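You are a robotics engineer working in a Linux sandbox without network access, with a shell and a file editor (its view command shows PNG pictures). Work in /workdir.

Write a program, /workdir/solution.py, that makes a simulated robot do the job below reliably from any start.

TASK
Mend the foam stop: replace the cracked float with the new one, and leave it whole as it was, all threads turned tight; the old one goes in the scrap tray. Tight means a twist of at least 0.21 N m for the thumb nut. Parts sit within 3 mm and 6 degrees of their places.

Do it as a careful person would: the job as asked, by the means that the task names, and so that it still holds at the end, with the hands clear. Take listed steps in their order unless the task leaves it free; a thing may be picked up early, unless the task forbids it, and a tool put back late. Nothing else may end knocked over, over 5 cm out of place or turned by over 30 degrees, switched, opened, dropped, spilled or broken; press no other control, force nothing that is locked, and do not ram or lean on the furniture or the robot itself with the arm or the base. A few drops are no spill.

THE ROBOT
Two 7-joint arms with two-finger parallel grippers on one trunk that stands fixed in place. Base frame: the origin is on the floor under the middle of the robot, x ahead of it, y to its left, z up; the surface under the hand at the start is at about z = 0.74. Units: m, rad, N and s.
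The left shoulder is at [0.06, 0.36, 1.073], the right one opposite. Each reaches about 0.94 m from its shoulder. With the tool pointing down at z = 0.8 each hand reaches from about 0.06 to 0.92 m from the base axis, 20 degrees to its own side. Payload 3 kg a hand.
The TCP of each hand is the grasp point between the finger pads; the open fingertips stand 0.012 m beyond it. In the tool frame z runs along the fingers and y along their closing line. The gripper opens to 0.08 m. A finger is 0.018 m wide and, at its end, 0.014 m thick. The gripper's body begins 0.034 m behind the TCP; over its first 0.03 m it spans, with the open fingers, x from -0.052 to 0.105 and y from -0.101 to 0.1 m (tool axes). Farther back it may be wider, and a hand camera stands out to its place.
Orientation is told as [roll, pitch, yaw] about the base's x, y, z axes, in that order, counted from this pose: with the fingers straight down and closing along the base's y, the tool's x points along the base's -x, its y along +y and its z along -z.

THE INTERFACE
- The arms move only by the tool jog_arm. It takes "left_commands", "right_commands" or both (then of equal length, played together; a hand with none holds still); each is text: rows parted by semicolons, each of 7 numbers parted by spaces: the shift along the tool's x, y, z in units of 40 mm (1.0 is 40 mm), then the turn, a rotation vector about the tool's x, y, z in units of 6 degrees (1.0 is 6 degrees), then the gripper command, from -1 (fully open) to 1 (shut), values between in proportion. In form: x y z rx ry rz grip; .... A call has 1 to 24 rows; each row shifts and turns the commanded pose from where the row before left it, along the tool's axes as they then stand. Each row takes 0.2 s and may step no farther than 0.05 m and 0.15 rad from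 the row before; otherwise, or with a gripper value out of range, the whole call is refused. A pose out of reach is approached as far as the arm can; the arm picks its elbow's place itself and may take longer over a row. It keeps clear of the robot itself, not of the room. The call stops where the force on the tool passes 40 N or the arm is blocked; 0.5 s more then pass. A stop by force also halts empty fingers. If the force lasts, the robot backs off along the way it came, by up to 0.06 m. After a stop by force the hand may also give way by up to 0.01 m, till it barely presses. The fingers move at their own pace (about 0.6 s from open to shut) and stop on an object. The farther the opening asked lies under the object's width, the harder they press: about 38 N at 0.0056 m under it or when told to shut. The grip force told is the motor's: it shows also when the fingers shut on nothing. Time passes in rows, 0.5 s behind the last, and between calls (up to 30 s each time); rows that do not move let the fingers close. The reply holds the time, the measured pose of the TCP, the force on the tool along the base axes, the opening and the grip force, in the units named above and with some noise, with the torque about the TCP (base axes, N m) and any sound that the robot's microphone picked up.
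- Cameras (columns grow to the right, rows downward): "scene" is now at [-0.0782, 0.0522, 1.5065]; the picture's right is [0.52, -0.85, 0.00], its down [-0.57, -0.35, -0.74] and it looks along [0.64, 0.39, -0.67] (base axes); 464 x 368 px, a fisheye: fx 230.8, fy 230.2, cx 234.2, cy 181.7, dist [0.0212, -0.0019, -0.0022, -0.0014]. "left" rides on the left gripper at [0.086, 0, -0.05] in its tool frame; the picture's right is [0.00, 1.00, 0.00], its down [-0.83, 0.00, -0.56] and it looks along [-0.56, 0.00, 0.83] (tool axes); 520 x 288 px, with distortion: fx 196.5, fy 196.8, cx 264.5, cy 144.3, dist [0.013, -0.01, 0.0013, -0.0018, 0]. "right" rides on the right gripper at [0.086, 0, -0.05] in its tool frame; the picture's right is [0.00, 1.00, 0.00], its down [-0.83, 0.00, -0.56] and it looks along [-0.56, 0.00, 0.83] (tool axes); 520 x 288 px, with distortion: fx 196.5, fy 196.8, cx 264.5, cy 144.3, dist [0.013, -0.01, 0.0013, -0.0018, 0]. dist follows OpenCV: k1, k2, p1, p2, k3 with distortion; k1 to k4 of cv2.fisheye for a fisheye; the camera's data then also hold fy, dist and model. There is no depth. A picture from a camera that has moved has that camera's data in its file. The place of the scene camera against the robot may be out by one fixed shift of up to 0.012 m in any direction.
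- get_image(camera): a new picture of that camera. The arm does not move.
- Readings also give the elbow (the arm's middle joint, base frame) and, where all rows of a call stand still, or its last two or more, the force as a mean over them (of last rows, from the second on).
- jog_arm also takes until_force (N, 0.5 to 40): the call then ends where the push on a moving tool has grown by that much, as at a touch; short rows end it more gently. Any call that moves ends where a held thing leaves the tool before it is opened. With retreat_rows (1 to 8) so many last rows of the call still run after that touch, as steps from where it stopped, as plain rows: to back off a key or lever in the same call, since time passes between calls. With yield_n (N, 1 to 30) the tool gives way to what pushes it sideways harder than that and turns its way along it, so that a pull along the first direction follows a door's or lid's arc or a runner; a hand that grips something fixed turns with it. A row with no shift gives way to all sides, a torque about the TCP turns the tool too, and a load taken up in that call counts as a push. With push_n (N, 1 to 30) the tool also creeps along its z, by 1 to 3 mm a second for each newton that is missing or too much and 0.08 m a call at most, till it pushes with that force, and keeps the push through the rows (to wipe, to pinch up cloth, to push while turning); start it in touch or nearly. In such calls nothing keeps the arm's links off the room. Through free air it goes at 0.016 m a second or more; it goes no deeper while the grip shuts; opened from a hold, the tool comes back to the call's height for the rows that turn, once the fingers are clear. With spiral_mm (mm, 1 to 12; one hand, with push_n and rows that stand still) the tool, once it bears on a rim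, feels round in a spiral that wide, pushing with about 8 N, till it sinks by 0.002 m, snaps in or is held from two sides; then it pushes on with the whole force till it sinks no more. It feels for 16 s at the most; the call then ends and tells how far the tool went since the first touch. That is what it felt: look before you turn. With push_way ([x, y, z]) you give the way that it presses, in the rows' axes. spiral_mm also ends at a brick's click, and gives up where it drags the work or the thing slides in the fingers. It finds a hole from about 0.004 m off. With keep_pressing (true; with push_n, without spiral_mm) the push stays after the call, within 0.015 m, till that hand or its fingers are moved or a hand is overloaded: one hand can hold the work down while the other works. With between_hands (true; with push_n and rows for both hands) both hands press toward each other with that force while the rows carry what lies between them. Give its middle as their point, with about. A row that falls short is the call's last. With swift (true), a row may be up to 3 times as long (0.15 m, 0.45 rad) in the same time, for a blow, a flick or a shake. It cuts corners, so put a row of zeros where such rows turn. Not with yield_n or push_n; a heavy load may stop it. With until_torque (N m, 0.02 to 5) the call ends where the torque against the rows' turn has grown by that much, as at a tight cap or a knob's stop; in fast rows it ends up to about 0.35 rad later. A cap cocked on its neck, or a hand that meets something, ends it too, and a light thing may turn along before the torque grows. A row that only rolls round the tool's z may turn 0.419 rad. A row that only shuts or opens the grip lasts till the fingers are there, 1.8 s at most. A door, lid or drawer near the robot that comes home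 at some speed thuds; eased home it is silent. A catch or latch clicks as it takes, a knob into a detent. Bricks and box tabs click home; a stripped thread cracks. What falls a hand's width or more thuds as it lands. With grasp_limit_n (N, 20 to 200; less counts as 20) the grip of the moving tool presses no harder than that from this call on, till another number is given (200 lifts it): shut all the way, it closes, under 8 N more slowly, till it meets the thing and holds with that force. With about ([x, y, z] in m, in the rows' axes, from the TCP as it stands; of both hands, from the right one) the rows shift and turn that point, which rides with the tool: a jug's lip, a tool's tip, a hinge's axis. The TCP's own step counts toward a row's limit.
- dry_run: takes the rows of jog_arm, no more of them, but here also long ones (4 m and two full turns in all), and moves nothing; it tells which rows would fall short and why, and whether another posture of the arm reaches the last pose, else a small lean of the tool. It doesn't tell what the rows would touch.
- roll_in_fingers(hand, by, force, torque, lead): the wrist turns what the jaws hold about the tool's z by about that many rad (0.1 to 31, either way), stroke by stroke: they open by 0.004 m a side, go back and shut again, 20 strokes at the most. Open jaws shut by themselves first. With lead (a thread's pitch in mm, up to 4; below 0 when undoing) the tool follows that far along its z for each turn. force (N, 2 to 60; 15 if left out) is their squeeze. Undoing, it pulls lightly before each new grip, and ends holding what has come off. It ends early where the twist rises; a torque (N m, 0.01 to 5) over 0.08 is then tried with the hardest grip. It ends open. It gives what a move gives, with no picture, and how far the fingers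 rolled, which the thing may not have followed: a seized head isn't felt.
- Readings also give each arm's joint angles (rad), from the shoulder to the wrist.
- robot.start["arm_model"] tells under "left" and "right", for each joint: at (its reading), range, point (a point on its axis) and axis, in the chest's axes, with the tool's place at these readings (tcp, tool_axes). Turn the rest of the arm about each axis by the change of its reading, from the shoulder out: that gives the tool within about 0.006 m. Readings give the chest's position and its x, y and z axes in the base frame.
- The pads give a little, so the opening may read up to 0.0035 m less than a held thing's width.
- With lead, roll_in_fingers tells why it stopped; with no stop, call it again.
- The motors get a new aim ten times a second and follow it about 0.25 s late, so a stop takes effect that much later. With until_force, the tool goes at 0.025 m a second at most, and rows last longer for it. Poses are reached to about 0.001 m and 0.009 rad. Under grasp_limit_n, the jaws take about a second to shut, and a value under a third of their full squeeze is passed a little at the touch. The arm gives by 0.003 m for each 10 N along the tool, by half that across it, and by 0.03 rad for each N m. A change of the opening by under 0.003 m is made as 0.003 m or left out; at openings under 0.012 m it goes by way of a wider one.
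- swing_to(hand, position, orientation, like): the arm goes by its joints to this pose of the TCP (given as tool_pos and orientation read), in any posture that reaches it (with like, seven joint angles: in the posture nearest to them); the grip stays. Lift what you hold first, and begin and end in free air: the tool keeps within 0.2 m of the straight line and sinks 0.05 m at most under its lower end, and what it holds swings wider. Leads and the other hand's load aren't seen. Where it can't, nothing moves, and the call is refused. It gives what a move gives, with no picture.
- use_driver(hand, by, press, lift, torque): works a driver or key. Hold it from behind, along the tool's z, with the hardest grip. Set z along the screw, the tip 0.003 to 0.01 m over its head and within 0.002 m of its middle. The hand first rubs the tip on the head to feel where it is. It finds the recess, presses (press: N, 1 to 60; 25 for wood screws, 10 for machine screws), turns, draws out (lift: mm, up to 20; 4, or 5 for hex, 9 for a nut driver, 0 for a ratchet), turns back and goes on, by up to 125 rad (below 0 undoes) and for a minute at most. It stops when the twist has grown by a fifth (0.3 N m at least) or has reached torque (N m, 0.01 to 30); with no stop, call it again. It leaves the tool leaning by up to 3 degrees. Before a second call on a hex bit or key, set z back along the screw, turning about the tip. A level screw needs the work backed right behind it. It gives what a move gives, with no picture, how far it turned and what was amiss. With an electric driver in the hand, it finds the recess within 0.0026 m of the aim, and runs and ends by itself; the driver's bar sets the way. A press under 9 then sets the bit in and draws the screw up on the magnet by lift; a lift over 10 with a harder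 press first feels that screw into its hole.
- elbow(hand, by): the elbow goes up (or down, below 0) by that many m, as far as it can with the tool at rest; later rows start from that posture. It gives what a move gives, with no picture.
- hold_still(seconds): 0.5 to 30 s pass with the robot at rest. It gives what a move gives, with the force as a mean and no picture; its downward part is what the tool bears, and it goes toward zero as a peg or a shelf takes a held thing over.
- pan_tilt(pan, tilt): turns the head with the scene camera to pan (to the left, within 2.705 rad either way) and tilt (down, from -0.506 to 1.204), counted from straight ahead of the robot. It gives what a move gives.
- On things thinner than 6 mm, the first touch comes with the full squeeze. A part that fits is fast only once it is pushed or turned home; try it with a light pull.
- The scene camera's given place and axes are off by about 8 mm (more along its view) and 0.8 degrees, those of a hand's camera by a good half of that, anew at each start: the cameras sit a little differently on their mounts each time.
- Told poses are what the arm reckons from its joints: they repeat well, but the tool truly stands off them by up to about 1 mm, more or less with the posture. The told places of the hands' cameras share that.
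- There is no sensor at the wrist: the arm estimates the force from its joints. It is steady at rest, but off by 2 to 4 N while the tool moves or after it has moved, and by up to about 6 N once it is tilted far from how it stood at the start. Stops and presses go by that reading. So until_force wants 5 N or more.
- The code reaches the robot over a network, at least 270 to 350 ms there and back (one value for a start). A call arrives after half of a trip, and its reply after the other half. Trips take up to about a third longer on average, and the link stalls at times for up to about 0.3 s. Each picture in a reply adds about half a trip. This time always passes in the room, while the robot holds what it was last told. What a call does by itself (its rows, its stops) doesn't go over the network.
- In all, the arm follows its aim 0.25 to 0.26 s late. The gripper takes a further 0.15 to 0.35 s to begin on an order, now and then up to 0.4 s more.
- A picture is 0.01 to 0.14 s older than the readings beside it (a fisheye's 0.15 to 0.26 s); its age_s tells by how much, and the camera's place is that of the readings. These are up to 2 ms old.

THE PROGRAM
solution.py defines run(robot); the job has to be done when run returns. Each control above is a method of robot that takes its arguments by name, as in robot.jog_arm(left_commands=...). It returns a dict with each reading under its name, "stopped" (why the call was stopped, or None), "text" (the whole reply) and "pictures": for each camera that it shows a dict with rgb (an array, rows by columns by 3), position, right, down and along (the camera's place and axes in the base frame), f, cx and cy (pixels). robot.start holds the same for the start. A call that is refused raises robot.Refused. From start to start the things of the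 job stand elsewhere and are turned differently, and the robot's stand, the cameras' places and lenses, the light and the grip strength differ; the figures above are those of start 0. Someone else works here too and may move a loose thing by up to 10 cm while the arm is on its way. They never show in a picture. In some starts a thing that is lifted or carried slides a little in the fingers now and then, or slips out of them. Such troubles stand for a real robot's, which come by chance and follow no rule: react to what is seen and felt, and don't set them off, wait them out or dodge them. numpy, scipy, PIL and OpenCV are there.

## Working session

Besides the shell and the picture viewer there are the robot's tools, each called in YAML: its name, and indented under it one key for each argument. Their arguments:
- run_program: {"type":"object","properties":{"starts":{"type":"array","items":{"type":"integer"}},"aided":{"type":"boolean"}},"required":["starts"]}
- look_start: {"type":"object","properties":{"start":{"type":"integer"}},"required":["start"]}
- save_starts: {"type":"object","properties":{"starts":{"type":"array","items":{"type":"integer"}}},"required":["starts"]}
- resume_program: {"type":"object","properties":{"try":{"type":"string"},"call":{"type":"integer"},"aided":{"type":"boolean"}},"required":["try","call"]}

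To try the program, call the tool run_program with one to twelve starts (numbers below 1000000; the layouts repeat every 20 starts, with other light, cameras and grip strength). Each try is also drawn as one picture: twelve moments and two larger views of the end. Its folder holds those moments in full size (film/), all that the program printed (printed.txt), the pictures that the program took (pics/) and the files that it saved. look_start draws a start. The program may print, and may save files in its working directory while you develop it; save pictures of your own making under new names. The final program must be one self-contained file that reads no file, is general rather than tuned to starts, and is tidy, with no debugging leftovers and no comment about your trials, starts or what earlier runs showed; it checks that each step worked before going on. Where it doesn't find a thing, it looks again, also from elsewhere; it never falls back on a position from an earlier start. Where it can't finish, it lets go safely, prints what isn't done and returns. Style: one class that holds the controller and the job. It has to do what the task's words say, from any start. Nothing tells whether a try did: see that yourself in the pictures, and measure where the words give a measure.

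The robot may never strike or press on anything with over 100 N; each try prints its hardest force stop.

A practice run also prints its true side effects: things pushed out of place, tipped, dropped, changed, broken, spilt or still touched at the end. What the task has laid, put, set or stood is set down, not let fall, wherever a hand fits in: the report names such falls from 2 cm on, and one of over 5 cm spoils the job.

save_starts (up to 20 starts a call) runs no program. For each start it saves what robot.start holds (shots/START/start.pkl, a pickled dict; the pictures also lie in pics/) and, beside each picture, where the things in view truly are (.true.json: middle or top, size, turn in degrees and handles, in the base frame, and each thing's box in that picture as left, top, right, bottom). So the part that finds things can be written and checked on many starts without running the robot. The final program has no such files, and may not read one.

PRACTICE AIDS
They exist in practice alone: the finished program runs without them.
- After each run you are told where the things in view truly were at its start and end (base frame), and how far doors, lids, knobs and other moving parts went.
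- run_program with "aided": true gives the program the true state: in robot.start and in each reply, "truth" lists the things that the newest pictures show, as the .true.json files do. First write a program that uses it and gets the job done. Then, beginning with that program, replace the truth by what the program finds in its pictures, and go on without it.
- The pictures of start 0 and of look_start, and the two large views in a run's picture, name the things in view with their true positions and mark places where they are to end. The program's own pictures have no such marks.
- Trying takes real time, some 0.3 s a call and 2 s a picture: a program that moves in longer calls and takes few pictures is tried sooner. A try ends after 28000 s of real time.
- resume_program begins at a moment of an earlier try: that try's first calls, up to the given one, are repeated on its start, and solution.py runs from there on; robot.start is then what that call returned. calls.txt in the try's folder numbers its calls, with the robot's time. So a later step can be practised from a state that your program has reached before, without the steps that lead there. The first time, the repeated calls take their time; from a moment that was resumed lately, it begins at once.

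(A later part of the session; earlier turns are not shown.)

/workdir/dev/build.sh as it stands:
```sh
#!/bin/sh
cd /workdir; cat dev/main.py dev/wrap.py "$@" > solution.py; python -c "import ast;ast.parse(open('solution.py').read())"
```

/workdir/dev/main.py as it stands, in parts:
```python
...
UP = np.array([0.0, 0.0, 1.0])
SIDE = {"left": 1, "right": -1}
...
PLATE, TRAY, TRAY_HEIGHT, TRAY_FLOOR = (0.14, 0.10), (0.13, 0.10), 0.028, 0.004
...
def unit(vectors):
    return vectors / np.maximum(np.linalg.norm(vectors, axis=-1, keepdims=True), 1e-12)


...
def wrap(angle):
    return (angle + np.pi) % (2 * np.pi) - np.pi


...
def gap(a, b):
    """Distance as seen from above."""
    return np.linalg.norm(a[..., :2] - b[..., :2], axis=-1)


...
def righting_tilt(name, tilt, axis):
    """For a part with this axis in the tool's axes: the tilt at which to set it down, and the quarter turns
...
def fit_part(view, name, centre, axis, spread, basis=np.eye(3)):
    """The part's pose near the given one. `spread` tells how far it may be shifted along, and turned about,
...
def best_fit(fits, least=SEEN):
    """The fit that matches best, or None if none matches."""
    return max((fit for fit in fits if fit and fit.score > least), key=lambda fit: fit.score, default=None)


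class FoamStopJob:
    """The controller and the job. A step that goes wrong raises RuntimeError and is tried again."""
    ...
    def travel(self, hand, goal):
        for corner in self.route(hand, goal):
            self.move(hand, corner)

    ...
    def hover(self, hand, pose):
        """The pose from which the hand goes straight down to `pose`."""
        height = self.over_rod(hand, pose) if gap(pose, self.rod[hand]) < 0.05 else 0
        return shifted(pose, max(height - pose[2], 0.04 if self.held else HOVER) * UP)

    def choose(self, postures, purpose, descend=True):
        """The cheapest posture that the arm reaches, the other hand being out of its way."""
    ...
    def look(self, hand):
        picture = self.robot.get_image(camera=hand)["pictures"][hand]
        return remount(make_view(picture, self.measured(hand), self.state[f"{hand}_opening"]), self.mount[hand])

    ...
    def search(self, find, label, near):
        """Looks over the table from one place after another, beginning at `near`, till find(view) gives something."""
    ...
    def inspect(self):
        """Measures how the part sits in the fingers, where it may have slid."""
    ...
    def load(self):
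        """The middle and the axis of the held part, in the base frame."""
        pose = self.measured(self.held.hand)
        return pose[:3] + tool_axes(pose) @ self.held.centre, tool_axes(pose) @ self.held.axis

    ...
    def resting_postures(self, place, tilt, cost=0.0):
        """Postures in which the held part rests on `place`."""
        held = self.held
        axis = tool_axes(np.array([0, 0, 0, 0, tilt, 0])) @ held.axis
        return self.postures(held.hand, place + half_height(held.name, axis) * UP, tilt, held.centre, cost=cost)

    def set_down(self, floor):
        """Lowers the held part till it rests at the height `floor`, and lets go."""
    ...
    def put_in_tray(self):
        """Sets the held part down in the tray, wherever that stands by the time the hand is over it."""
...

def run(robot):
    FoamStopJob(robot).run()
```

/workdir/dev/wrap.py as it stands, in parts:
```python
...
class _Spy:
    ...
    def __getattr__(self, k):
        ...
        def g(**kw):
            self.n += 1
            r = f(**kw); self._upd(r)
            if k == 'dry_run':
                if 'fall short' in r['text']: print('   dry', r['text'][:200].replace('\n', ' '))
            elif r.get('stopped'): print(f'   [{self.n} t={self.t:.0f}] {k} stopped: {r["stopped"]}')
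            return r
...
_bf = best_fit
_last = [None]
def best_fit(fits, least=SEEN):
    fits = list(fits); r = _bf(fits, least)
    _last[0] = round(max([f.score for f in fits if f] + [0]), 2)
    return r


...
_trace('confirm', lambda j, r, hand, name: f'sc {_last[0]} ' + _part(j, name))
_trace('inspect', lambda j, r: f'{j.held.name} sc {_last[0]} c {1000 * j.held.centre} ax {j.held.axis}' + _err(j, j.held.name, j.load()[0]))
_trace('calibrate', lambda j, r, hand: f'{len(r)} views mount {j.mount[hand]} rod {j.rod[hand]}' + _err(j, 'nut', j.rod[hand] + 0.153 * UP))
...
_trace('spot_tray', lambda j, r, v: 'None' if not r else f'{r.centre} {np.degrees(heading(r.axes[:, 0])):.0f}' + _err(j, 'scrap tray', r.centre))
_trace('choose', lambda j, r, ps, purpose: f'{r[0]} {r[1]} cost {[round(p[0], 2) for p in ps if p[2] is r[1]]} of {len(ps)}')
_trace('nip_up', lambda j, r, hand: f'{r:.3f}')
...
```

```bash
cd /workdir; grep -v '^$' runs/014_start40/printed.txt | cut -c1-230 | head -230
```

```text
[7 t=8]   choose a view of the nut: left [ 0.522   0.098   1.003   0.      0.     -0.5159] cost [np.float64(0.0)] of 3
[11 t=13]   choose a view of the nut: left [0.522  0.098  0.973  0.     0.     0.6841] cost [np.float64(0.0)] of 3
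[15 t=18]   choose a view of the nut: left [ 0.522   0.098   0.963   0.      0.     -1.5159] cost [np.float64(0.0)] of 3
[19 t=24]   choose a view of the nut: left [ 0.522   0.098   0.963   0.      0.     -2.9159] cost [np.float64(0.0)] of 3
[22 t=28]   choose a view of the nut: left [ 0.522   0.098   0.968   0.      0.87   -2.6159] cost [np.float64(0.0)] of 3
[25 t=32]   calibrate left: 5 views mount [-0.0035  0.002  -0.0028  0.0004  0.0008  0.0011] rod [0.5245 0.1005 0.7404] err(mm) [-0.5  0.5  0.4] tilt 0 yaw -90.0
[28 t=39]   choose a view of the nut: right [0.522  0.098  1.003  0.     0.     0.7811] cost [np.float64(0.0)] of 3
[32 t=46]   choose a view of the nut: right [ 0.522   0.098   0.973   0.      0.     -0.4189] cost [np.float64(0.0)] of 3
[36 t=50]   choose a view of the nut: right [0.522  0.098  0.963  0.     0.     1.7811] cost [np.float64(0.0)] of 3
[40 t=56]   choose a view of the nut: right [0.522  0.098  0.963  0.     0.     3.1811] cost [np.float64(0.0)] of 3
[43 t=60]   choose a view of the nut: right [0.522  0.098  0.968  0.     0.87   2.8811] cost [np.float64(0.0)] of 3
[46 t=64]   calibrate right: 5 views mount [-0.0006  0.0007 -0.0077  0.0008  0.0001 -0.0028] rod [0.526  0.0997 0.7383] err(mm) [ 1.  -0.3 -1.7] tilt 0 yaw -90.0
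[46 t=64]   spot_tray : [ 0.669  -0.076   0.7393] 84 err(mm) [  0.    1.  -14.7] tilt 0 yaw -93.0
[46 t=64]   survey : table 0.7393 pipes 90 new 0.74 [0.5923 0.145  0.7584] ax [0. 0. 1.] sure False err(mm) [-0.7  1.  -0.6] tilt 0 yaw -22.0
[46 t=64] pick nut False
[47 t=64]   choose the thumb nut: right [0.526  0.0997 0.8963 0.     0.     2.6112] cost [np.float64(0.15)] of 42
[51 t=78]   lower right: by 0.0849 touched False z 0.8963 F [-0.7, 0.4, 0.5]
[51 t=78] unscrew right
   [54 t=269] roll_in_fingers stopped: it has come off its thread and is still held
[57 t=271]   inspect : nut sc 0.49 c [0.6333 0.     4.1657] ax [-0.003 -0.    -1.   ] err(mm) [ 0.   0.  -2.1] tilt 1 yaw 20.0
[57 t=271] put_aside 
[58 t=271]   choose a free place for the thumb nut: right [ 0.3715  0.0774  0.7535  0.     -0.003   2.5216] cost [np.float64(0.81)] of 252
[61 t=280]   inspect : nut sc 0.41 c [1.1983 0.     5.466 ] ax [-0.003 -0.    -1.   ] err(mm) [ 1.2 -0.5 -2. ] tilt 1 yaw -96.0
   [62 t=284] jog_arm stopped: stopped in row 16 (right hand): the force on the tool changed by as much as was asked; the commanded pose now lies on the row's line, as far along as the tool got
[62 t=284]   lower right: by 0.0477 touched True z 0.7528 F [-1.2, 0.2, -0.6]
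[63 t=284]   inspect : nut sc 0.48 c [ 1.9036 -0.      4.1537] ax [-0.003 -0.    -1.   ] err(mm) [ 1.4 -1.8 -1.4] tilt 1 yaw -96.0
[63 t=284] release 
[66 t=288]   confirm right nut: sc 0.73 [0.3722 0.0774 0.7486] ax [0. 0. 1.] sure True err(mm) [ 1.2 -0.6 -1.4] tilt 0 yaw -96.0
[66 t=288] pick head False
[67 t=288]   choose the chamber head: right [0.526  0.0997 0.8713 0.     0.     2.3494] cost [np.float64(0.13)] of 42
[71 t=298]   lower right: by 0.0851 touched False z 0.8716 F [-1.7, -0.6, 0.0]
[74 t=302]   inspect : head sc 0.36 c [ 0.0457 -0.      5.2634] ax [ 0.004 -0.    -1.   ] err(mm) [-0.1 -0.2 -2.3] tilt 0 yaw -90.0
[74 t=302] put_aside 
[75 t=302]   choose a free place for the chamber head: right [ 0.498  -0.091   0.7576  0.      0.004   2.3834] cost [np.float64(0.8)] of 252
[78 t=307]   inspect : head sc 0.43 c [-2.362  -0.      5.9501] ax [ 0.004 -0.    -1.   ] err(mm) [-1.2  1.8 -3.5] tilt 0 yaw -88.0
   [79 t=312] jog_arm stopped: stopped in row 16 (right hand): the force on the tool changed by as much as was asked; the commanded pose now lies on the row's line, as far along as the tool got
[79 t=312]   lower right: by 0.0471 touched True z 0.7553 F [-0.5, 0.1, -2.2]
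[80 t=312]   inspect : head sc 0.46 c [-0.005  -0.      5.3811] ax [ 0.004 -0.    -1.   ] err(mm) [-0.3 -0.5 -3.1] tilt 0 yaw -88.0
[80 t=312] release 
[83 t=316]   confirm right head: sc 0.69 [ 0.4973 -0.0903  0.75  ] ax [0. 0. 1.] sure True err(mm) [-0.7 -0.3 -3. ] tilt 0 yaw -88.0
[83 t=316] pick tube False
[84 t=316]   choose the sight tube: right [0.526  0.0997 0.8473 0.     0.87   2.6112] cost [np.float64(0.11)] of 42
[88 t=328]   lower right: by 0.1085 touched False z 0.8470 F [-0.6, 0.5, -0.6]
[91 t=333]   inspect : tube sc 0.59 c [-17.507    0.      16.3109] ax [ 0.7669  0.     -0.6418] err(mm) [ 1.5 -0.4 -3. ] tilt 0 yaw -90.0
[91 t=333] put_aside 
   dry right hand would fall short: row 3, 4, 5 (row 3: the arm would meet the other arm; short by 0.058 m and 0.017 rad; another posture of the arm reaches the last pose)
   dry right hand would fall short: row 3, 4, 5 (row 3: the arm would meet the other arm; short by 0.05 m and 0.017 rad; another posture of the arm reaches the last pose)
   dry right hand would fall short: row 3, 4, 5 (row 3: the arm would meet the other arm; short by 0.054 m and 0.017 rad; another posture of the arm reaches the last pose)
[95 t=333]   choose a free place for the sight tube: right [ 0.3711 -0.0481  0.8032  0.      0.874   2.3546] cost [np.float64(1.16)] of 252
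[98 t=340]   inspect : tube sc 0.72 c [-17.4588   0.      16.4336] ax [ 0.7669  0.     -0.6418] err(mm) [ 1.  -1.1 -2.7] tilt 0 yaw -104.0
   [99 t=345] jog_arm stopped: stopped in row 16 (right hand): the force on the tool changed by as much as was asked; the commanded pose now lies on the row's line, as far along as the tool got
[99 t=345]   lower right: by 0.0479 touched True z 0.8012 F [-0.3, -1.0, -0.7]
[100 t=345]   inspect : tube sc 0.75 c [-17.0012   0.      16.3088] ax [ 0.7669  0.     -0.6418] err(mm) [ 1.4 -1.4 -2.3] tilt 0 yaw -104.0
[100 t=345] release 
[103 t=349]   confirm right tube: sc 0.85 [ 0.3722 -0.0481  0.7777] ax [0. 0. 1.] sure True err(mm) [ 0.2 -1.1 -2.3] tilt 0 yaw -105.0
[103 t=349] pick old False
[104 t=349]   choose the cracked float: right [0.526  0.0997 0.8183 0.     0.87   2.6112] cost [np.float64(0.15)] of 42
[109 t=362]   lower right: by 0.1376 touched False z 0.8178 F [0.4, -2.0, -0.1]
[112 t=366]   inspect : old sc 0.69 c [-5.3659  0.      5.0415] ax [ 0.7637  0.     -0.6456] err(mm) [ 0.9 -0.6 -2.6] tilt 0 yaw -90.0
[112 t=366] put_in_tray 
[113 t=366]   choose the scrap tray: right [ 0.6686 -0.0759  0.7697  0.      0.8692  2.7926] cost [np.float64(1.54)] of 88
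[116 t=372]   spot_tray : None
[116 t=372] search scrap tray
[117 t=372]   choose a place to look from: right [ 0.669  -0.076   0.9793  0.      0.8683  2.5308] cost [np.float64(0.07)] of 21
[120 t=376]   spot_tray : None
[121 t=376]   choose a place to look from: right [ 0.72   -0.15    0.9793  0.      0.8679  2.4024] cost [np.float64(0.1)] of 21
[123 t=379]   spot_tray : None
[124 t=379]   choose a place to look from: right [ 0.55   -0.15    0.9793  0.      0.8682  2.2375] cost [np.float64(0.08)] of 21
[126 t=382]   spot_tray : [ 0.672  -0.079   0.7393] 90 err(mm) [  3.   -2.  -14.7] tilt 0 yaw -93.0
[127 t=382]   choose the scrap tray: right [ 0.6716 -0.0789  0.7697  0.      0.8679  2.7866] cost [np.float64(1.73)] of 102
[130 t=387]   spot_tray : None
[130 t=387] search scrap tray
[131 t=387]   choose a place to look from: right [ 0.672  -0.079   0.9793  0.      0.8682  2.5248] cost [np.float64(0.07)] of 21
[134 t=391]   spot_tray : None
[135 t=391]   choose a place to look from: right [ 0.72   -0.15    0.9793  0.      0.869   2.4024] cost [np.float64(0.1)] of 21
[137 t=393]   spot_tray : None
[138 t=393]   choose a place to look from: right [ 0.55   -0.15    0.9793  0.      0.8681  2.2375] cost [np.float64(0.08)] of 21
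[140 t=396]   spot_tray : [ 0.672  -0.079   0.7393] 90 err(mm) [  3.   -2.  -14.7] tilt 0 yaw -93.0
[141 t=396]   choose the scrap tray: right [ 0.6716 -0.0789  0.7697  0.      0.869   2.7866] cost [np.float64(1.74)] of 102
[144 t=401]   spot_tray : None
[144 t=401] search scrap tray
[145 t=401]   choose a place to look from: right [ 0.672  -0.079   0.9793  0.      0.8708  2.5248] cost [np.float64(0.07)] of 21
[148 t=406]   spot_tray : None
[149 t=406]   choose a place to look from: right [ 0.72   -0.15    0.9793  0.      0.87    2.4024] cost [np.float64(0.1)] of 21
[151 t=408]   spot_tray : None
[152 t=408]   choose a place to look from: right [ 0.55   -0.15    0.9793  0.      0.8682  2.2375] cost [np.float64(0.08)] of 21
[154 t=411]   spot_tray : [ 0.672  -0.079   0.7393] 90 err(mm) [  3.   -2.  -14.7] tilt 0 yaw -93.0
[155 t=411]   choose the scrap tray: right [ 0.6716 -0.0789  0.7697  0.      0.8684  2.7866] cost [np.float64(1.73)] of 102
[158 t=416]   spot_tray : None
[158 t=416] search scrap tray
[159 t=416]   choose a place to look from: right [ 0.672  -0.079   0.9793  0.      0.8698  2.5248] cost [np.float64(0.07)] of 21
[162 t=421]   spot_tray : None
[163 t=421]   choose a place to look from: right [ 0.72   -0.15    0.9793  0.      0.8687  2.4024] cost [np.float64(0.1)] of 21
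[165 t=423]   spot_tray : None
[166 t=423]   choose a place to look from: right [ 0.55   -0.15    0.9793  0.      0.8667  2.2375] cost [np.float64(0.08)] of 21
[168 t=426]   spot_tray : [ 0.672  -0.079   0.7393] 90 err(mm) [  3.   -2.  -14.7] tilt 0 yaw -93.0
Trying again: the scrap tray does not stay in one place.
[168 t=426] recover 
[168 t=426] put_in_tray 
[169 t=426]   choose the scrap tray: right [ 0.6717 -0.0789  0.7697  0.      0.8668  2.7866] cost [np.float64(1.72)] of 102
[172 t=431]   spot_tray : None
[172 t=431] search scrap tray
[173 t=431]   choose a place to look from: right [ 0.672  -0.079   0.9793  0.      0.8686  2.5248] cost [np.float64(0.07)] of 21
[176 t=435]   spot_tray : None
[177 t=435]   choose a place to look from: right [ 0.72   -0.15    0.9793  0.      0.8672  2.4024] cost [np.float64(0.1)] of 21
[179 t=438]   spot_tray : None
[180 t=438]   choose a place to look from: right [ 0.55   -0.15    0.9793  0.      0.8672  2.2375] cost [np.float64(0.08)] of 21
[182 t=441]   spot_tray : [ 0.672  -0.079   0.7393] 90 err(mm) [  3.   -2.  -14.7] tilt 0 yaw -93.0
[183 t=441]   choose the scrap tray: right [ 0.6716 -0.0789  0.7697  0.      0.8674  2.7866] cost [np.float64(1.72)] of 102
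[186 t=446]   spot_tray : None
[186 t=446] search scrap tray
[187 t=446]   choose a place to look from: right [ 0.672  -0.079   0.9793  0.      0.8679  2.5248] cost [np.float64(0.07)] of 21
[190 t=450]   spot_tray : None
[191 t=450]   choose a place to look from: right [ 0.72   -0.15    0.9793  0.      0.8682  2.4024] cost [np.float64(0.1)] of 21
[193 t=453]   spot_tray : None
[194 t=453]   choose a place to look from: right [ 0.55   -0.15    0.9793  0.      0.8679  2.2375] cost [np.float64(0.08)] of 21
[196 t=456]   spot_tray : [ 0.672  -0.079   0.7393] 90 err(mm) [  3.   -2.  -14.7] tilt 0 yaw -93.0
[197 t=456]   choose the scrap tray: right [ 0.6716 -0.0789  0.7697  0.      0.8682  2.7866] cost [np.float64(1.73)] of 102
[200 t=461]   spot_tray : None
[200 t=461] search scrap tray
[201 t=461]   choose a place to look from: right [ 0.672  -0.079   0.9793  0.      0.8687  2.5248] cost [np.float64(0.07)] of 21
[204 t=465]   spot_tray : None
[205 t=465]   choose a place to look from: right [ 0.72   -0.15    0.9793  0.      0.8685  2.4024] cost [np.float64(0.1)] of 21
[207 t=468]   spot_tray : None
[208 t=468]   choose a place to look from: right [ 0.55   -0.15    0.9793  0.      0.8678  2.2375] cost [np.float64(0.08)] of 21
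[210 t=471]   spot_tray : [ 0.672  -0.079   0.7393] 90 err(mm) [  3.   -2.  -14.7] tilt 0 yaw -93.0
[211 t=471]   choose the scrap tray: right [ 0.6716 -0.0789  0.7697  0.      0.8678  2.7866] cost [np.float64(1.73)] of 102
[214 t=476]   spot_tray : None
[214 t=476] search scrap tray
[215 t=476]   choose a place to look from: right [ 0.672  -0.079   0.9793  0.      0.8676  2.5248] cost [np.float64(0.07)] of 21
[218 t=480]   spot_tray : None
[219 t=480]   choose a place to look from: right [ 0.72   -0.15    0.9793  0.      0.8674  2.4024] cost [np.float64(0.1)] of 21
[221 t=483]   spot_tray : None
[222 t=483]   choose a place to look from: right [ 0.55   -0.15    0.9793  0.      0.8664  2.2375] cost [np.float64(0.08)] of 21
[224 t=486]   spot_tray : [ 0.672  -0.079   0.7393] 90 err(mm) [  3.   -2.  -14.7] tilt 0 yaw -93.0
Trying again: the scrap tray does not stay in one place.
[224 t=486] recover 
[224 t=486] put_in_tray 
[225 t=486]   choose the scrap tray: right [ 0.6717 -0.0789  0.7697  0.      0.8663  2.7866] cost [np.float64(1.71)] of 102
[228 t=491]   spot_tray : None
[228 t=491] search scrap tray
[229 t=491]   choose a place to look from: right [ 0.672  -0.079   0.9793  0.      0.8677  2.5248] cost [np.float64(0.07)] of 21
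[232 t=495]   spot_tray : None
[233 t=495]   choose a place to look from: right [ 0.72   -0.15    0.9793  0.      0.8675  2.4024] cost [np.float64(0.1)] of 21
[235 t=497]   spot_tray : None
[236 t=497]   choose a place to look from: right [ 0.55   -0.15    0.9793  0.      0.867   2.2375] cost [np.float64(0.08)] of 21
[238 t=501]   spot_tray : [ 0.672  -0.079   0.7393] 90 err(mm) [  3.   -2.  -14.7] tilt 0 yaw -93.0
[239 t=501]   choose the scrap tray: right [ 0.6717 -0.0789  0.7697  0.      0.867   2.7866] cost [np.float64(1.72)] of 102
[242 t=505]   spot_tray : None
[242 t=505] search scrap tray
[243 t=505]   choose a place to look from: right [ 0.672  -0.079   0.9793  0.      0.8676  2.5248] cost [np.float64(0.07)] of 21
[246 t=510]   spot_tray : None
[247 t=510]   choose a place to look from: right [ 0.72   -0.15    0.9793  0.      0.8674  2.4024] cost [np.float64(0.1)] of 21
[249 t=512]   spot_tray : None
[250 t=512]   choose a place to look from: right [ 0.55   -0.15    0.9793  0.      0.867   2.2375] cost [np.float64(0.08)] of 21
[252 t=516]   spot_tray : [ 0.672  -0.079   0.7393] 90 err(mm) [  3.   -2.  -14.7] tilt 0 yaw -93.0
[253 t=516]   choose the scrap tray: right [ 0.6717 -0.0789  0.7697  0.      0.8661  2.7866] cost [np.float64(1.71)] of 102
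[256 t=520]   spot_tray : None
[256 t=520] search scrap tray
[257 t=520]   choose a place to look from: right [ 0.672  -0.079   0.9793  0.      0.8664  2.5248] cost [np.float64(0.07)] of 21
[260 t=524]   spot_tray : None
[261 t=524]   choose a place to look from: right [ 0.72   -0.15    0.9793  0.      0.8666  2.4024] cost [np.float64(0.1)] of 21
[263 t=527]   spot_tray : None
[264 t=527]   choose a place to look from: right [ 0.55   -0.15    0.9793  0.      0.8664  2.2375] cost [np.float64(0.08)] of 21
[266 t=530]   spot_tray : [ 0.672  -0.079   0.7393] 90 err(mm) [  3.   -2.  -14.7] tilt 0 yaw -93.0
[267 t=530]   choose the scrap tray: right [ 0.6717 -0.0789  0.7697  0.      0.8657  2.7866] cost [np.float64(1.71)] of 102
[270 t=535]   spot_tray : None
[270 t=535] search scrap tray
[271 t=535]   choose a place to look from: right [ 0.672  -0.079   0.9793  0.      0.8667  2.5248] cost [np.float64(0.07)] of 21
[274 t=539]   spot_tray : None
[275 t=539]   choose a place to look from: right [ 0.72   -0.15    0.9793  0.      0.8659  2.4024] cost [np.float64(0.1)] of 21
[277 t=542]   spot_tray : None
[278 t=542]   choose a place to look from: right [ 0.55   -0.15    0.9793  0.      0.8647  2.2375] cost [np.float64(0.08)] of 21
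[280 t=545]   spot_tray : [ 0.672  -0.079   0.7393] 90 err(mm) [  3.   -2.  -14.7] tilt 0 yaw -93.0
Trying again: the scrap tray does not stay in one place.
[280 t=545] recover 
[280 t=545] put_in_tray 
[281 t=545]   choose the scrap tray: right [ 0.6717 -0.0789  0.7698  0.      0.8654  2.7866] cost [np.float64(1.7)] of 102
[284 t=550]   spot_tray : None
[284 t=550] search scrap tray
[285 t=550]   choose a place to look from: right [ 0.672  -0.079   0.9793  0.      0.8659  2.5248] cost [np.float64(0.07)] of 21
[288 t=554]   spot_tray : None
[289 t=554]   choose a place to look from: right [ 0.72   -0.15    0.9793  0.      0.8662  2.4024] cost [np.float64(0.1)] of 21
[291 t=557]   spot_tray : None
[292 t=557]   choose a place to look from: right [ 0.55   -0.15    0.9793  0.      0.8656  2.2375] cost [np.float64(0.08)] of 21
[294 t=560]   spot_tray : [ 0.672  -0.079   0.7393] 90 err(mm) [  3.   -2.  -14.7] tilt 0 yaw -93.0
[295 t=560]   choose the scrap tray: right [ 0.6717 -0.0789  0.7698  0.      0.8645  2.7866] cost [np.float64(1.69)] of 102
[298 t=565]   spot_tray : None
[298 t=565] search scrap tray
[299 t=565]   choose a place to look from: right [ 0.672  -0.079   0.9793  0.      0.8652  2.5248] cost [np.float64(0.07)] of 21
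[302 t=569]   spot_tray : None
[303 t=569]   choose a place to look from: right [ 0.72   -0.15    0.9793  0.      0.8649  2.4024] cost [np.float64(0.1)] of 21
[305 t=572]   spot_tray : None
[306 t=572]   choose a place to look from: right [ 0.55   -0.15    0.9793  0.      0.8637  2.2375] cost [np.float64(0.08)] of 21
[308 t=575]   spot_tray : [ 0.672  -0.079   0.7393] 90 err(mm) [  3.   -2.  -14.7] tilt 0 yaw -93.0
[309 t=575]   choose the scrap tray: right [ 0.6717 -0.0789  0.7698  0.      0.8638  2.7866] cost [np.float64(1.69)] of 102
[312 t=580]   spot_tray : None
[312 t=580] search scrap tray
[313 t=580]   choose a place to look from: right [ 0.672  -0.079   0.9793  0.      0.8639  2.5248] cost [np.float64(0.07)] of 21
[316 t=584]   spot_tray : None
[317 t=584]   choose a place to look from: right [ 0.72   -0.15    0.9793  0.      0.8639  2.4024] cost [np.float64(0.1)] of 21
[319 t=586]   spot_tray : None
[320 t=586]   choose a place to look from: right [ 0.55   -0.15    0.9793  0.      0.8639  2.2375] cost [np.float64(0.08)] of 21
[322 t=590]   spot_tray : [ 0.672  -0.079   0.7393] 90 err(mm) [  3.   -2.  -14.7] tilt 0 yaw -93.0
[323 t=590]   choose the scrap tray: right [ 0.6717 -0.0789  0.7698  0.      0.8634  2.7866] cost [np.float64(1.68)] of 102
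[326 t=596]   spot_tray : None
[326 t=596] search scrap tray
[327 t=596]   choose a place to look from: right [ 0.672  -0.079   0.9793  0.      0.8644  2.5248] cost [np.float64(0.07)] of 21
[330 t=600]   spot_tray : None
[331 t=600]   choose a place to look from: right [ 0.72   -0.15    0.9793  0.      0.864   2.4024] cost [np.float64(0.1)] of 21
[333 t=603]   spot_tray : None
[334 t=603]   choose a place to look from: right [ 0.55   -0.15    0.9793  0.      0.8634  2.2375] cost [np.float64(0.08)] of 21
[336 t=606]   spot_tray : [ 0.672  -0.079   0.7393] 90 err(mm) [  3.   -2.  -14.7] tilt 0 yaw -93.0
Trying again: the scrap tray does not stay in one place.
[336 t=606] recover 
[336 t=606] put_in_tray 
[337 t=606]   choose the scrap tray: right [ 0.6717 -0.0789  0.7698  0.      0.8627  2.7866] cost [np.float64(1.68)] of 102
[340 t=611]   spot_tray : None
[340 t=611] search scrap tray
[341 t=611]   choose a place to look from: right [ 0.672  -0.079   0.9793  0.      0.864   2.5248] cost [np.float64(0.07)] of 21
[344 t=615]   spot_tray : None
[345 t=615]   choose a place to look from: right [ 0.72   -0.15    0.9793  0.      0.8634  2.4024] cost [np.float64(0.1)] of 21
[347 t=617]   spot_tray : None
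[348 t=617]   choose a place to look from: right [ 0.55   -0.15    0.9793  0.      0.863   2.2375] cost [np.float64(0.08)] of 21
[350 t=620]   spot_tray : [ 0.672  -0.079   0.7393] 90 err(mm) [  3.   -2.  -14.7] tilt 0 yaw -93.0
[351 t=620]   choose the scrap tray: right [ 0.6717 -0.0789  0.7698  0.      0.8627  2.7866] cost [np.float64(1.68)] of 102
[354 t=625]   spot_tray : None
[354 t=625] search scrap tray
[355 t=625]   choose a place to look from: right [ 0.672  -0.079   0.9793  0.      0.8631  2.5248] cost [np.float64(0.07)] of 21
[358 t=630]   spot_tray : None
```

View /workdir/runs/014_start40/film.png

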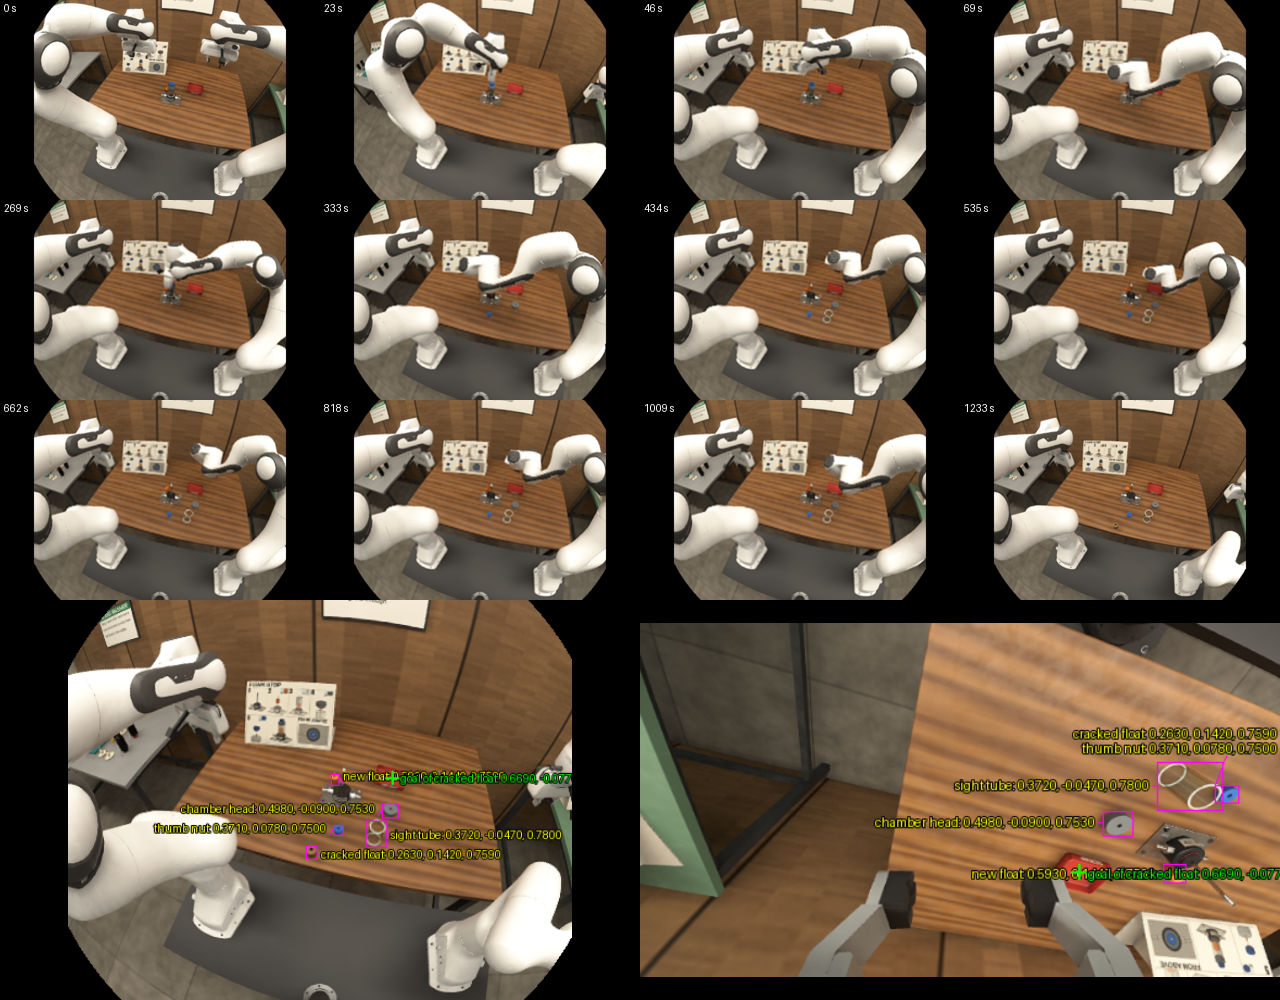

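```bash
cd /workdir; sed -n 108,128p runs/014_start40/calls.txt | cut -c1-150; ls runs/014_start40/pics | head -70 | tr '\n' ' '; cat dev/mont.py
```

```text
108 359.9 s jog_arm
109 361.5 s jog_arm
110 363.3 s jog_arm
111 366.3 s jog_arm
112 366.6 s get_image
113 367.2 s dry_run
114 370.1 s jog_arm
115 371.7 s jog_arm
116 371.9 s get_image
117 372.6 s dry_run
118 374.4 s jog_arm
119 376.0 s jog_arm
120 376.3 s get_image
121 377.0 s dry_run
122 378.6 s jog_arm
123 378.9 s get_image
124 379.5 s dry_run
125 381.8 s jog_arm
126 382.1 s get_image
127 382.8 s dry_run
128 384.8 s jog_arm
000_left.json 000_left.png 000_right.json 000_right.png 000_scene.json 000_scene.png 002_left.json 002_left.png 004_right.json 004_right.png 012_left.json 012_left.png 017_left.json 017_left.png 022_left.json 022_left.png 025_left.json 025_left.png 030_left.json 030_left.png 039_right.json 039_right.png 043_right.json 043_right.png 049_right.json 049_right.png 052_right.json 052_right.png 057_right.json 057_right.png 073_right.json 073_right.png 077_right.json 077_right.png 080_right.json 080_right.png 083_right.json 083_right.png 092_right.json 092_right.png 096_right.json 096_right.png 098_right.json 098_right.png 102_right.json 102_right.png 111_right.json 111_right.png 118_right.json 118_right.png 120_right.json 120_right.png 123_right.json 123_right.png 133_right.json 133_right.png 138_right.json 138_right.png 142_right.json 142_right.png 145_right.json 145_right.png 148_right.json 148_right.png 152_right.json 152_right.png 157_right.json 157_right.png 160_right.json 160_right.png import sys
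from PIL import Image
# usage: mont.py out cols scale rot files...
out,cols,scale,rot=sys.argv[1],int(sys.argv[2]),float(sys.argv[3]),int(sys.argv[4])
ims=[Image.open(f).convert('RGB') for f in sys.argv[5:]]
ims=[im.rotate(rot,expand=True).resize((int(im.size[0]*scale),int(im.size[1]*scale)),Image.LANCZOS) for im in ims]
w=max(i.size[0] for i in ims);h=max(i.size[1] for i in ims)
M=Image.new('RGB',(w*cols,h*((len(ims)+cols-1)//cols)))
for i,im in enumerate(ims): M.paste(im,((i%cols)*w,(i//cols)*h))
M.save(out)
```

```bash
cd /workdir/runs/014_start40/pics; python ../../../dev/mont.py /workdir/pics/a.png 3 1 0 073_right.png 092_right.png 096_right.png 098_right.png 111_right.png 138_right.png 142_right.png 145_right.png 148_right.png
```

```text
(no output)
```

View /workdir/pics/a.png

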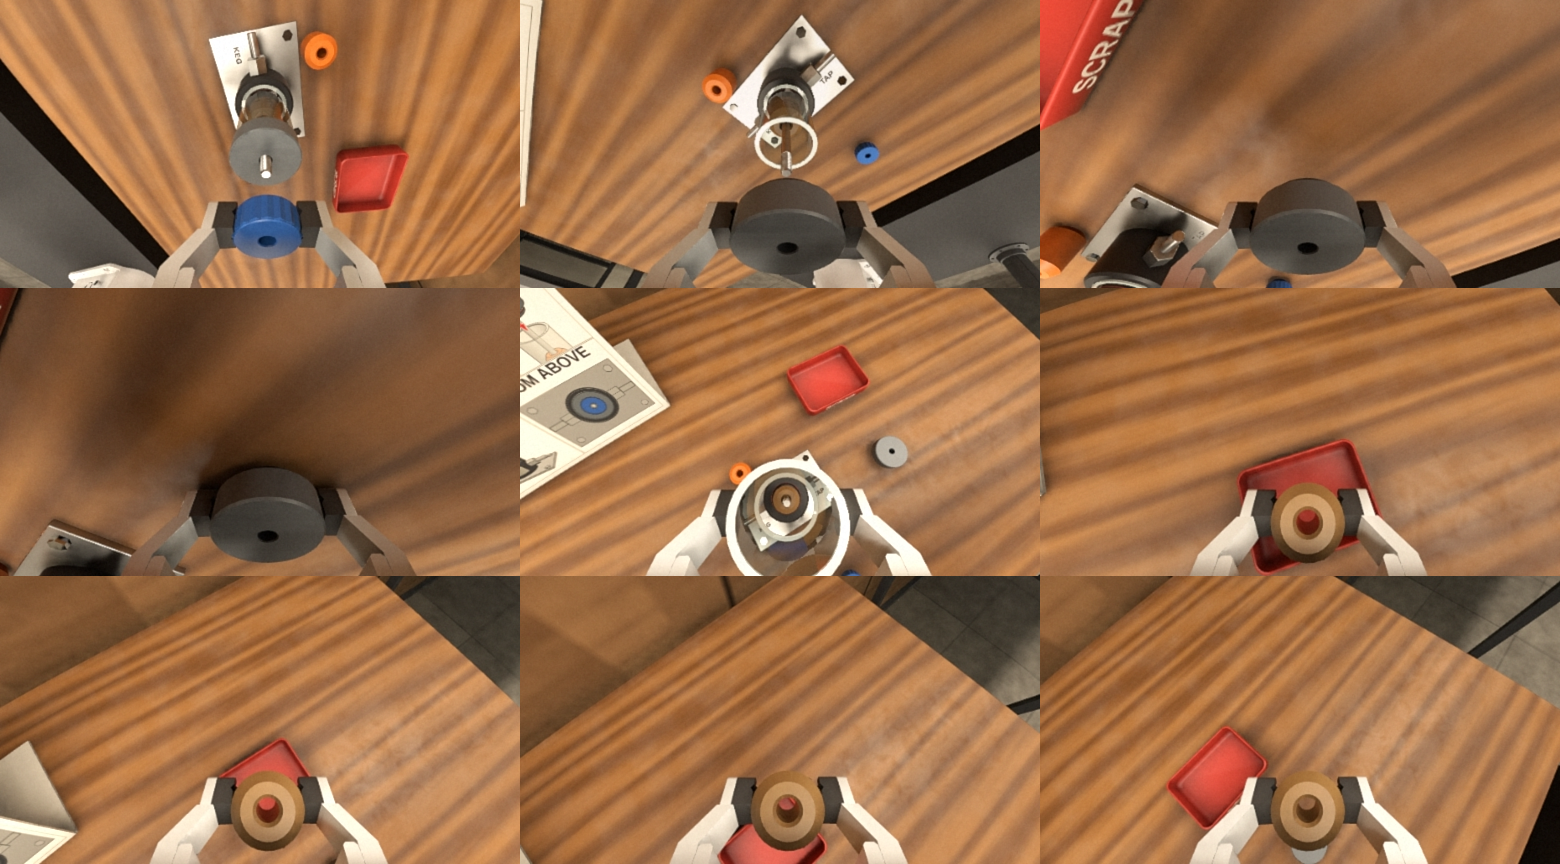

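```bash
cd /workdir; cat > dev/ed.py <<'E'
class Ed:
    def __init__(s,p='/workdir/dev/main.py'): s.p=p; s.s=open(p).read()
    def rep(s,a,b):
        assert s.s.count(a)==1,(s.s.count(a),a)
        s.s=s.s.replace(a,b)
    def method(s,name,new,indent='    '):
        import re
        m=re.search(r'^'+indent+r'def '+name+r'\(.*?(?=^\n+(?:'+indent+r'(?:def |@|# )|def |class |# ))',s.s,re.S|re.M)
        assert m,name
        s.s=s.s[:m.start()]+new+s.s[m.end():]
    def save(s): open(s.p,'w').write(s.s)
E
python - <<'E'
import sys; sys.path.insert(0,'/workdir/dev')
from ed import Ed
e=Ed()
e.method('search','''    def search(self, find, label, near):
        """Looks at one place of the table after another, beginning at `near`, till find(view) gives something.
        The tool points at the place, so that neither the fingers nor their load hide it."""
        places = [np.array([x, y]) for x in (0.35, 0.55, 0.75) for y in (-0.4, -0.15, 0.1, 0.35)]
        for place in [near[:2], *sorted(places, key=lambda place: gap(place, near))]:
            hands = [self.held.hand] if self.held else SIDE
            tilt = self.aim[self.held.hand][4] if self.held else 0.3
            postures = [posture for hand in hands for posture in self.postures(
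                hand, np.r_[place, self.table], tilt, np.array([0, 0, 0.23]), cost=gap(self.aim[hand], place))]
            try:
                hand, pose = self.choose(postures, "a place to look from", descend=False)
            except RuntimeError:
                continue
            self.travel(hand, pose)
            found = find(self.look(hand))
            if found:
                return found
        raise LookupError(f"the {label} is nowhere to be seen")
''')
e.method('inspect','''    def inspect(self):
        """Measures how the part sits in the fingers. If it has slid, then most likely straight down."""
        held = self.held
        view = self.look(held.hand)
        centre, axis = self.load()
        basis = np.column_stack([np.cross(view.tool[:, 1], UP), view.tool[:, 1], UP])
        sunk, free = (best_fit((fit_part(view, held.name, centre - slide * UP, axis, spread, basis)
                                for slide in (0, 0.006, 0.012, 0.018, -0.006)), least=0.25)
                      for spread in ((0.0001, 0.001, 0.005, 0.005, 0.005, 0.005),
                                     (0.005, 0.001, 0.005, 0.005, 0.05, 0.005)))
        found = free if free and (not sunk or free.score > sunk.score + 0.12) else sunk
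        if found:
            held.centre = (found.centre - view.tcp) @ view.tool * [1, 0, 1]
            axis = unit(found.axis @ view.tool * [1, 0, 1])
            if axis @ held.axis < np.cos(0.05):
                held.axis = axis
''')
e.method('put_in_tray','''    def put_in_tray(self):
        """Sets the held part down in the tray, whose place is looked at before and after."""
        held = self.held
        tray = self.search(self.spot_tray, "scrap tray", self.tray.centre)
        upright, _ = righting_tilt(held.name, self.aim[held.hand][4], held.axis)
        postures = [posture for tilt in {upright, self.aim[held.hand][4]} for x in (0, -0.02, 0.02)
                    for posture in self.resting_postures(tray.centre + tray.axes @ [x, 0, TRAY_FLOOR], tilt, 20 * abs(x))]
        hand, pose = self.choose(postures, "the scrap tray")
        self.travel(hand, self.hover(hand, pose))
        self.inspect()
        self.set_down(self.table + TRAY_FLOOR)
        self.search(self.spot_tray, "scrap tray", tray.centre)
''')
e.save()
E
python - <<'E'
s=open('/workdir/dev/wrap.py').read()
s=s.replace('''    _last[0] = round(max([f.score for f in fits if f] + [0]), 2)
''','''    _last[1] = _last[0]; _last[0] = round(max([f.score for f in fits if f] + [0]), 2)
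''').replace("_last = [None]","_last = [None, None]").replace("f'{j.held.name} sc {_last[0]} c","f'{j.held.name} sc {_last[1]} {_last[0]} c")
s=s.replace("cost {[round(p[0], 2) for","cost {[round(float(p[0]), 2) for")
s=s.replace("r.get('stopped'): print(f'   [{self.n} t={self.t:.0f}] {k} stopped: {r[\"stopped\"]}')","r.get('stopped') and 'as much as was asked' not in r['stopped']: print(f'   [{self.n} t={self.t:.0f}] {k} stopped: {r[\"stopped\"]}')")
s=s[:s.index('def run(robot):')]+'''RESUME = None
import pickle as _pk


def _step(name):
    f = getattr(FoamStopJob, name)
    def g(self, *a):
        if getattr(self, '_in', False): return f(self, *a)
        self._k = getattr(self, '_k', 0) + 1
        if RESUME and self._k < RESUME[1]: return
        if RESUME and self._k == RESUME[1]:
            d = _pk.load(open(f'/workdir/runs/{RESUME[0]}/step{self._k}.pkl', 'rb')); self.robot.n = d.pop('n'); vars(self).update(d)
        print(f'=== step {self._k} {name} {a[:1]} at call {self.robot.n}')
        _pk.dump({**{k: v for k, v in vars(self).items() if k not in ('robot', 'state')}, 'n': self.robot.n}, open(f'step{self._k}.pkl', 'wb'))
        self._in = True
        try: return f(self, *a)
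        finally: self._in = False
    setattr(FoamStopJob, name, g)


for _n in ('survey', 'bring', 'refit', 'tighten'): _step(_n)


def run(robot):
    try:
        FoamStopJob(_Spy(robot)).run()
    except Exception:
        import traceback; print(traceback.format_exc())
    print('\\n' * 3000)
'''
s=s.replace("            self.n += 1\n","            self.n += 1\n            if self.n > 700: raise SystemError('too many calls')\n")
open('/workdir/dev/wrap.py','w').write(s)
E
dev/build.sh; python -c "import solution"; cat > dev/log.sh <<'E'
#!/bin/sh
grep -v '^$' /workdir/runs/$1/printed.txt | grep -v 'a view of the nut' | cut -c1-${2:-200}
E
chmod +x dev/log.sh
```

```text
(no output)
```

run_program:
  starts: [40,41,43,45]
  aided: true

```text
start 40: the program ran to its end; ended at 729 s after 334 calls; force stops 0; side effects: none; picture: runs/015_start40/film.png
truly, at the start (base frame, m): new float middle [0.593, 0.144, 0.759], turned -22.0 degrees; sight tube middle [0.525, 0.1, 0.825], turned -90.0 degrees; chamber head middle [0.525, 0.1, 0.87], turned -90.0 degrees; thumb nut middle [0.525, 0.1, 0.893], turned -90.0 degrees; cracked float middle [0.525, 0.1, 0.812], turned -90.0 degrees; fob scrap top [0.669, -0.077, 0.744], turned -93.0 degrees; scrap tray middle [0.669, -0.077, 0.754], turned -93.0 degrees
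truly, at the end (base frame, m): new float middle [0.525, 0.1, 0.812], turned -74.0 degrees; sight tube middle [0.525, 0.101, 0.825], turned -29.0 degrees; chamber head middle [0.56, -0.117, 0.753], turned -88.0 degrees; thumb nut middle [0.381, 0.117, 0.75], turned 155.0 degrees; cracked float middle [0.667, -0.075, 0.763], turned -80.0 degrees; fob scrap top [0.669, -0.077, 0.744], turned -93.0 degrees

start 41: the program ran to its end; ended at 812 s after 243 calls; force stops 0; side effects: none; picture: runs/015_start41/film.png
truly, at the start (base frame, m): new float middle [0.526, 0.044, 0.759], turned 146.0 degrees; sight tube middle [0.625, 0.05, 0.825], turned -90.0 degrees; chamber head middle [0.625, 0.05, 0.87], turned -90.0 degrees; thumb nut middle [0.625, 0.05, 0.893], turned -90.0 degrees; cracked float middle [0.625, 0.05, 0.812], turned -90.0 degrees; fob scrap top [0.564, -0.214, 0.744], turned -99.0 degrees; scrap tray middle [0.564, -0.214, 0.754], turned -99.0 degrees
truly, at the end (base frame, m): new float middle [0.624, 0.049, 0.812], turned 138.0 degrees; sight tube middle [0.624, 0.05, 0.825], turned -94.0 degrees; chamber head middle [0.625, 0.05, 0.87], turned -110.0 degrees; thumb nut middle [0.625, 0.05, 0.893], turned -81.0 degrees; cracked float middle [0.565, -0.215, 0.763], turned 115.0 degrees; fob scrap top [0.564, -0.214, 0.744], turned -99.0 degrees

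start 43: the program ran to its end; ended at 562 s after 235 calls; force stops 0; side effects: none; picture: runs/015_start43/film.png
truly, at the start (base frame, m): new float middle [0.502, -0.017, 0.759], turned 36.0 degrees; sight tube middle [0.625, -0.1, 0.825], turned -90.0 degrees; chamber head middle [0.625, -0.1, 0.87], turned -90.0 degrees; thumb nut middle [0.625, -0.1, 0.893], turned -90.0 degrees; cracked float middle [0.625, -0.1, 0.812], turned -90.0 degrees; fob scrap top [0.812, -0.202, 0.744], turned -74.0 degrees
truly, at the end (base frame, m): new float middle [0.502, -0.017, 0.759], turned 36.0 degrees; sight tube middle [0.434, 0.098, 0.78], turned -79.0 degrees; chamber head middle [0.476, -0.156, 0.753], turned -134.0 degrees; thumb nut middle [0.562, -0.28, 0.75], turned -111.0 degrees; cracked float middle [0.694, -0.126, 0.757], turned -180.0 degrees; fob scrap top [0.813, -0.203, 0.744], turned -74.0 degrees

start 45: the program ran to its end; ended at 430 s after 149 calls; force stops 0; side effects: none; picture: runs/015_start45/film.png
truly, at the start (base frame, m): new float middle [0.521, 0.212, 0.759], turned -112.0 degrees; sight tube middle [0.525, 0.05, 0.825], turned -90.0 degrees; chamber head middle [0.525, 0.05, 0.87], turned -90.0 degrees; thumb nut middle [0.525, 0.05, 0.893], turned -90.0 degrees; cracked float middle [0.525, 0.05, 0.812], turned -90.0 degrees; fob scrap top [0.523, -0.219, 0.744], turned -68.0 degrees; leaflet middle [0.786, 0.192, 0.873], turned -63.0 degrees; scrap tray middle [0.523, -0.219, 0.754], turned -68.0 degrees
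truly, at the end (base frame, m): new float middle [0.521, 0.212, 0.759], turned -112.0 degrees; sight tube middle [0.289, 0.212, 0.766], turned -120.0 degrees; chamber head middle [0.395, -0.07, 0.753], turned -90.0 degrees; thumb nut middle [0.372, 0.056, 0.75], turned -89.0 degrees; cracked float middle [0.525, 0.05, 0.812], turned -90.0 degrees; fob scrap top [0.523, -0.219, 0.744], turned -68.0 degrees
```

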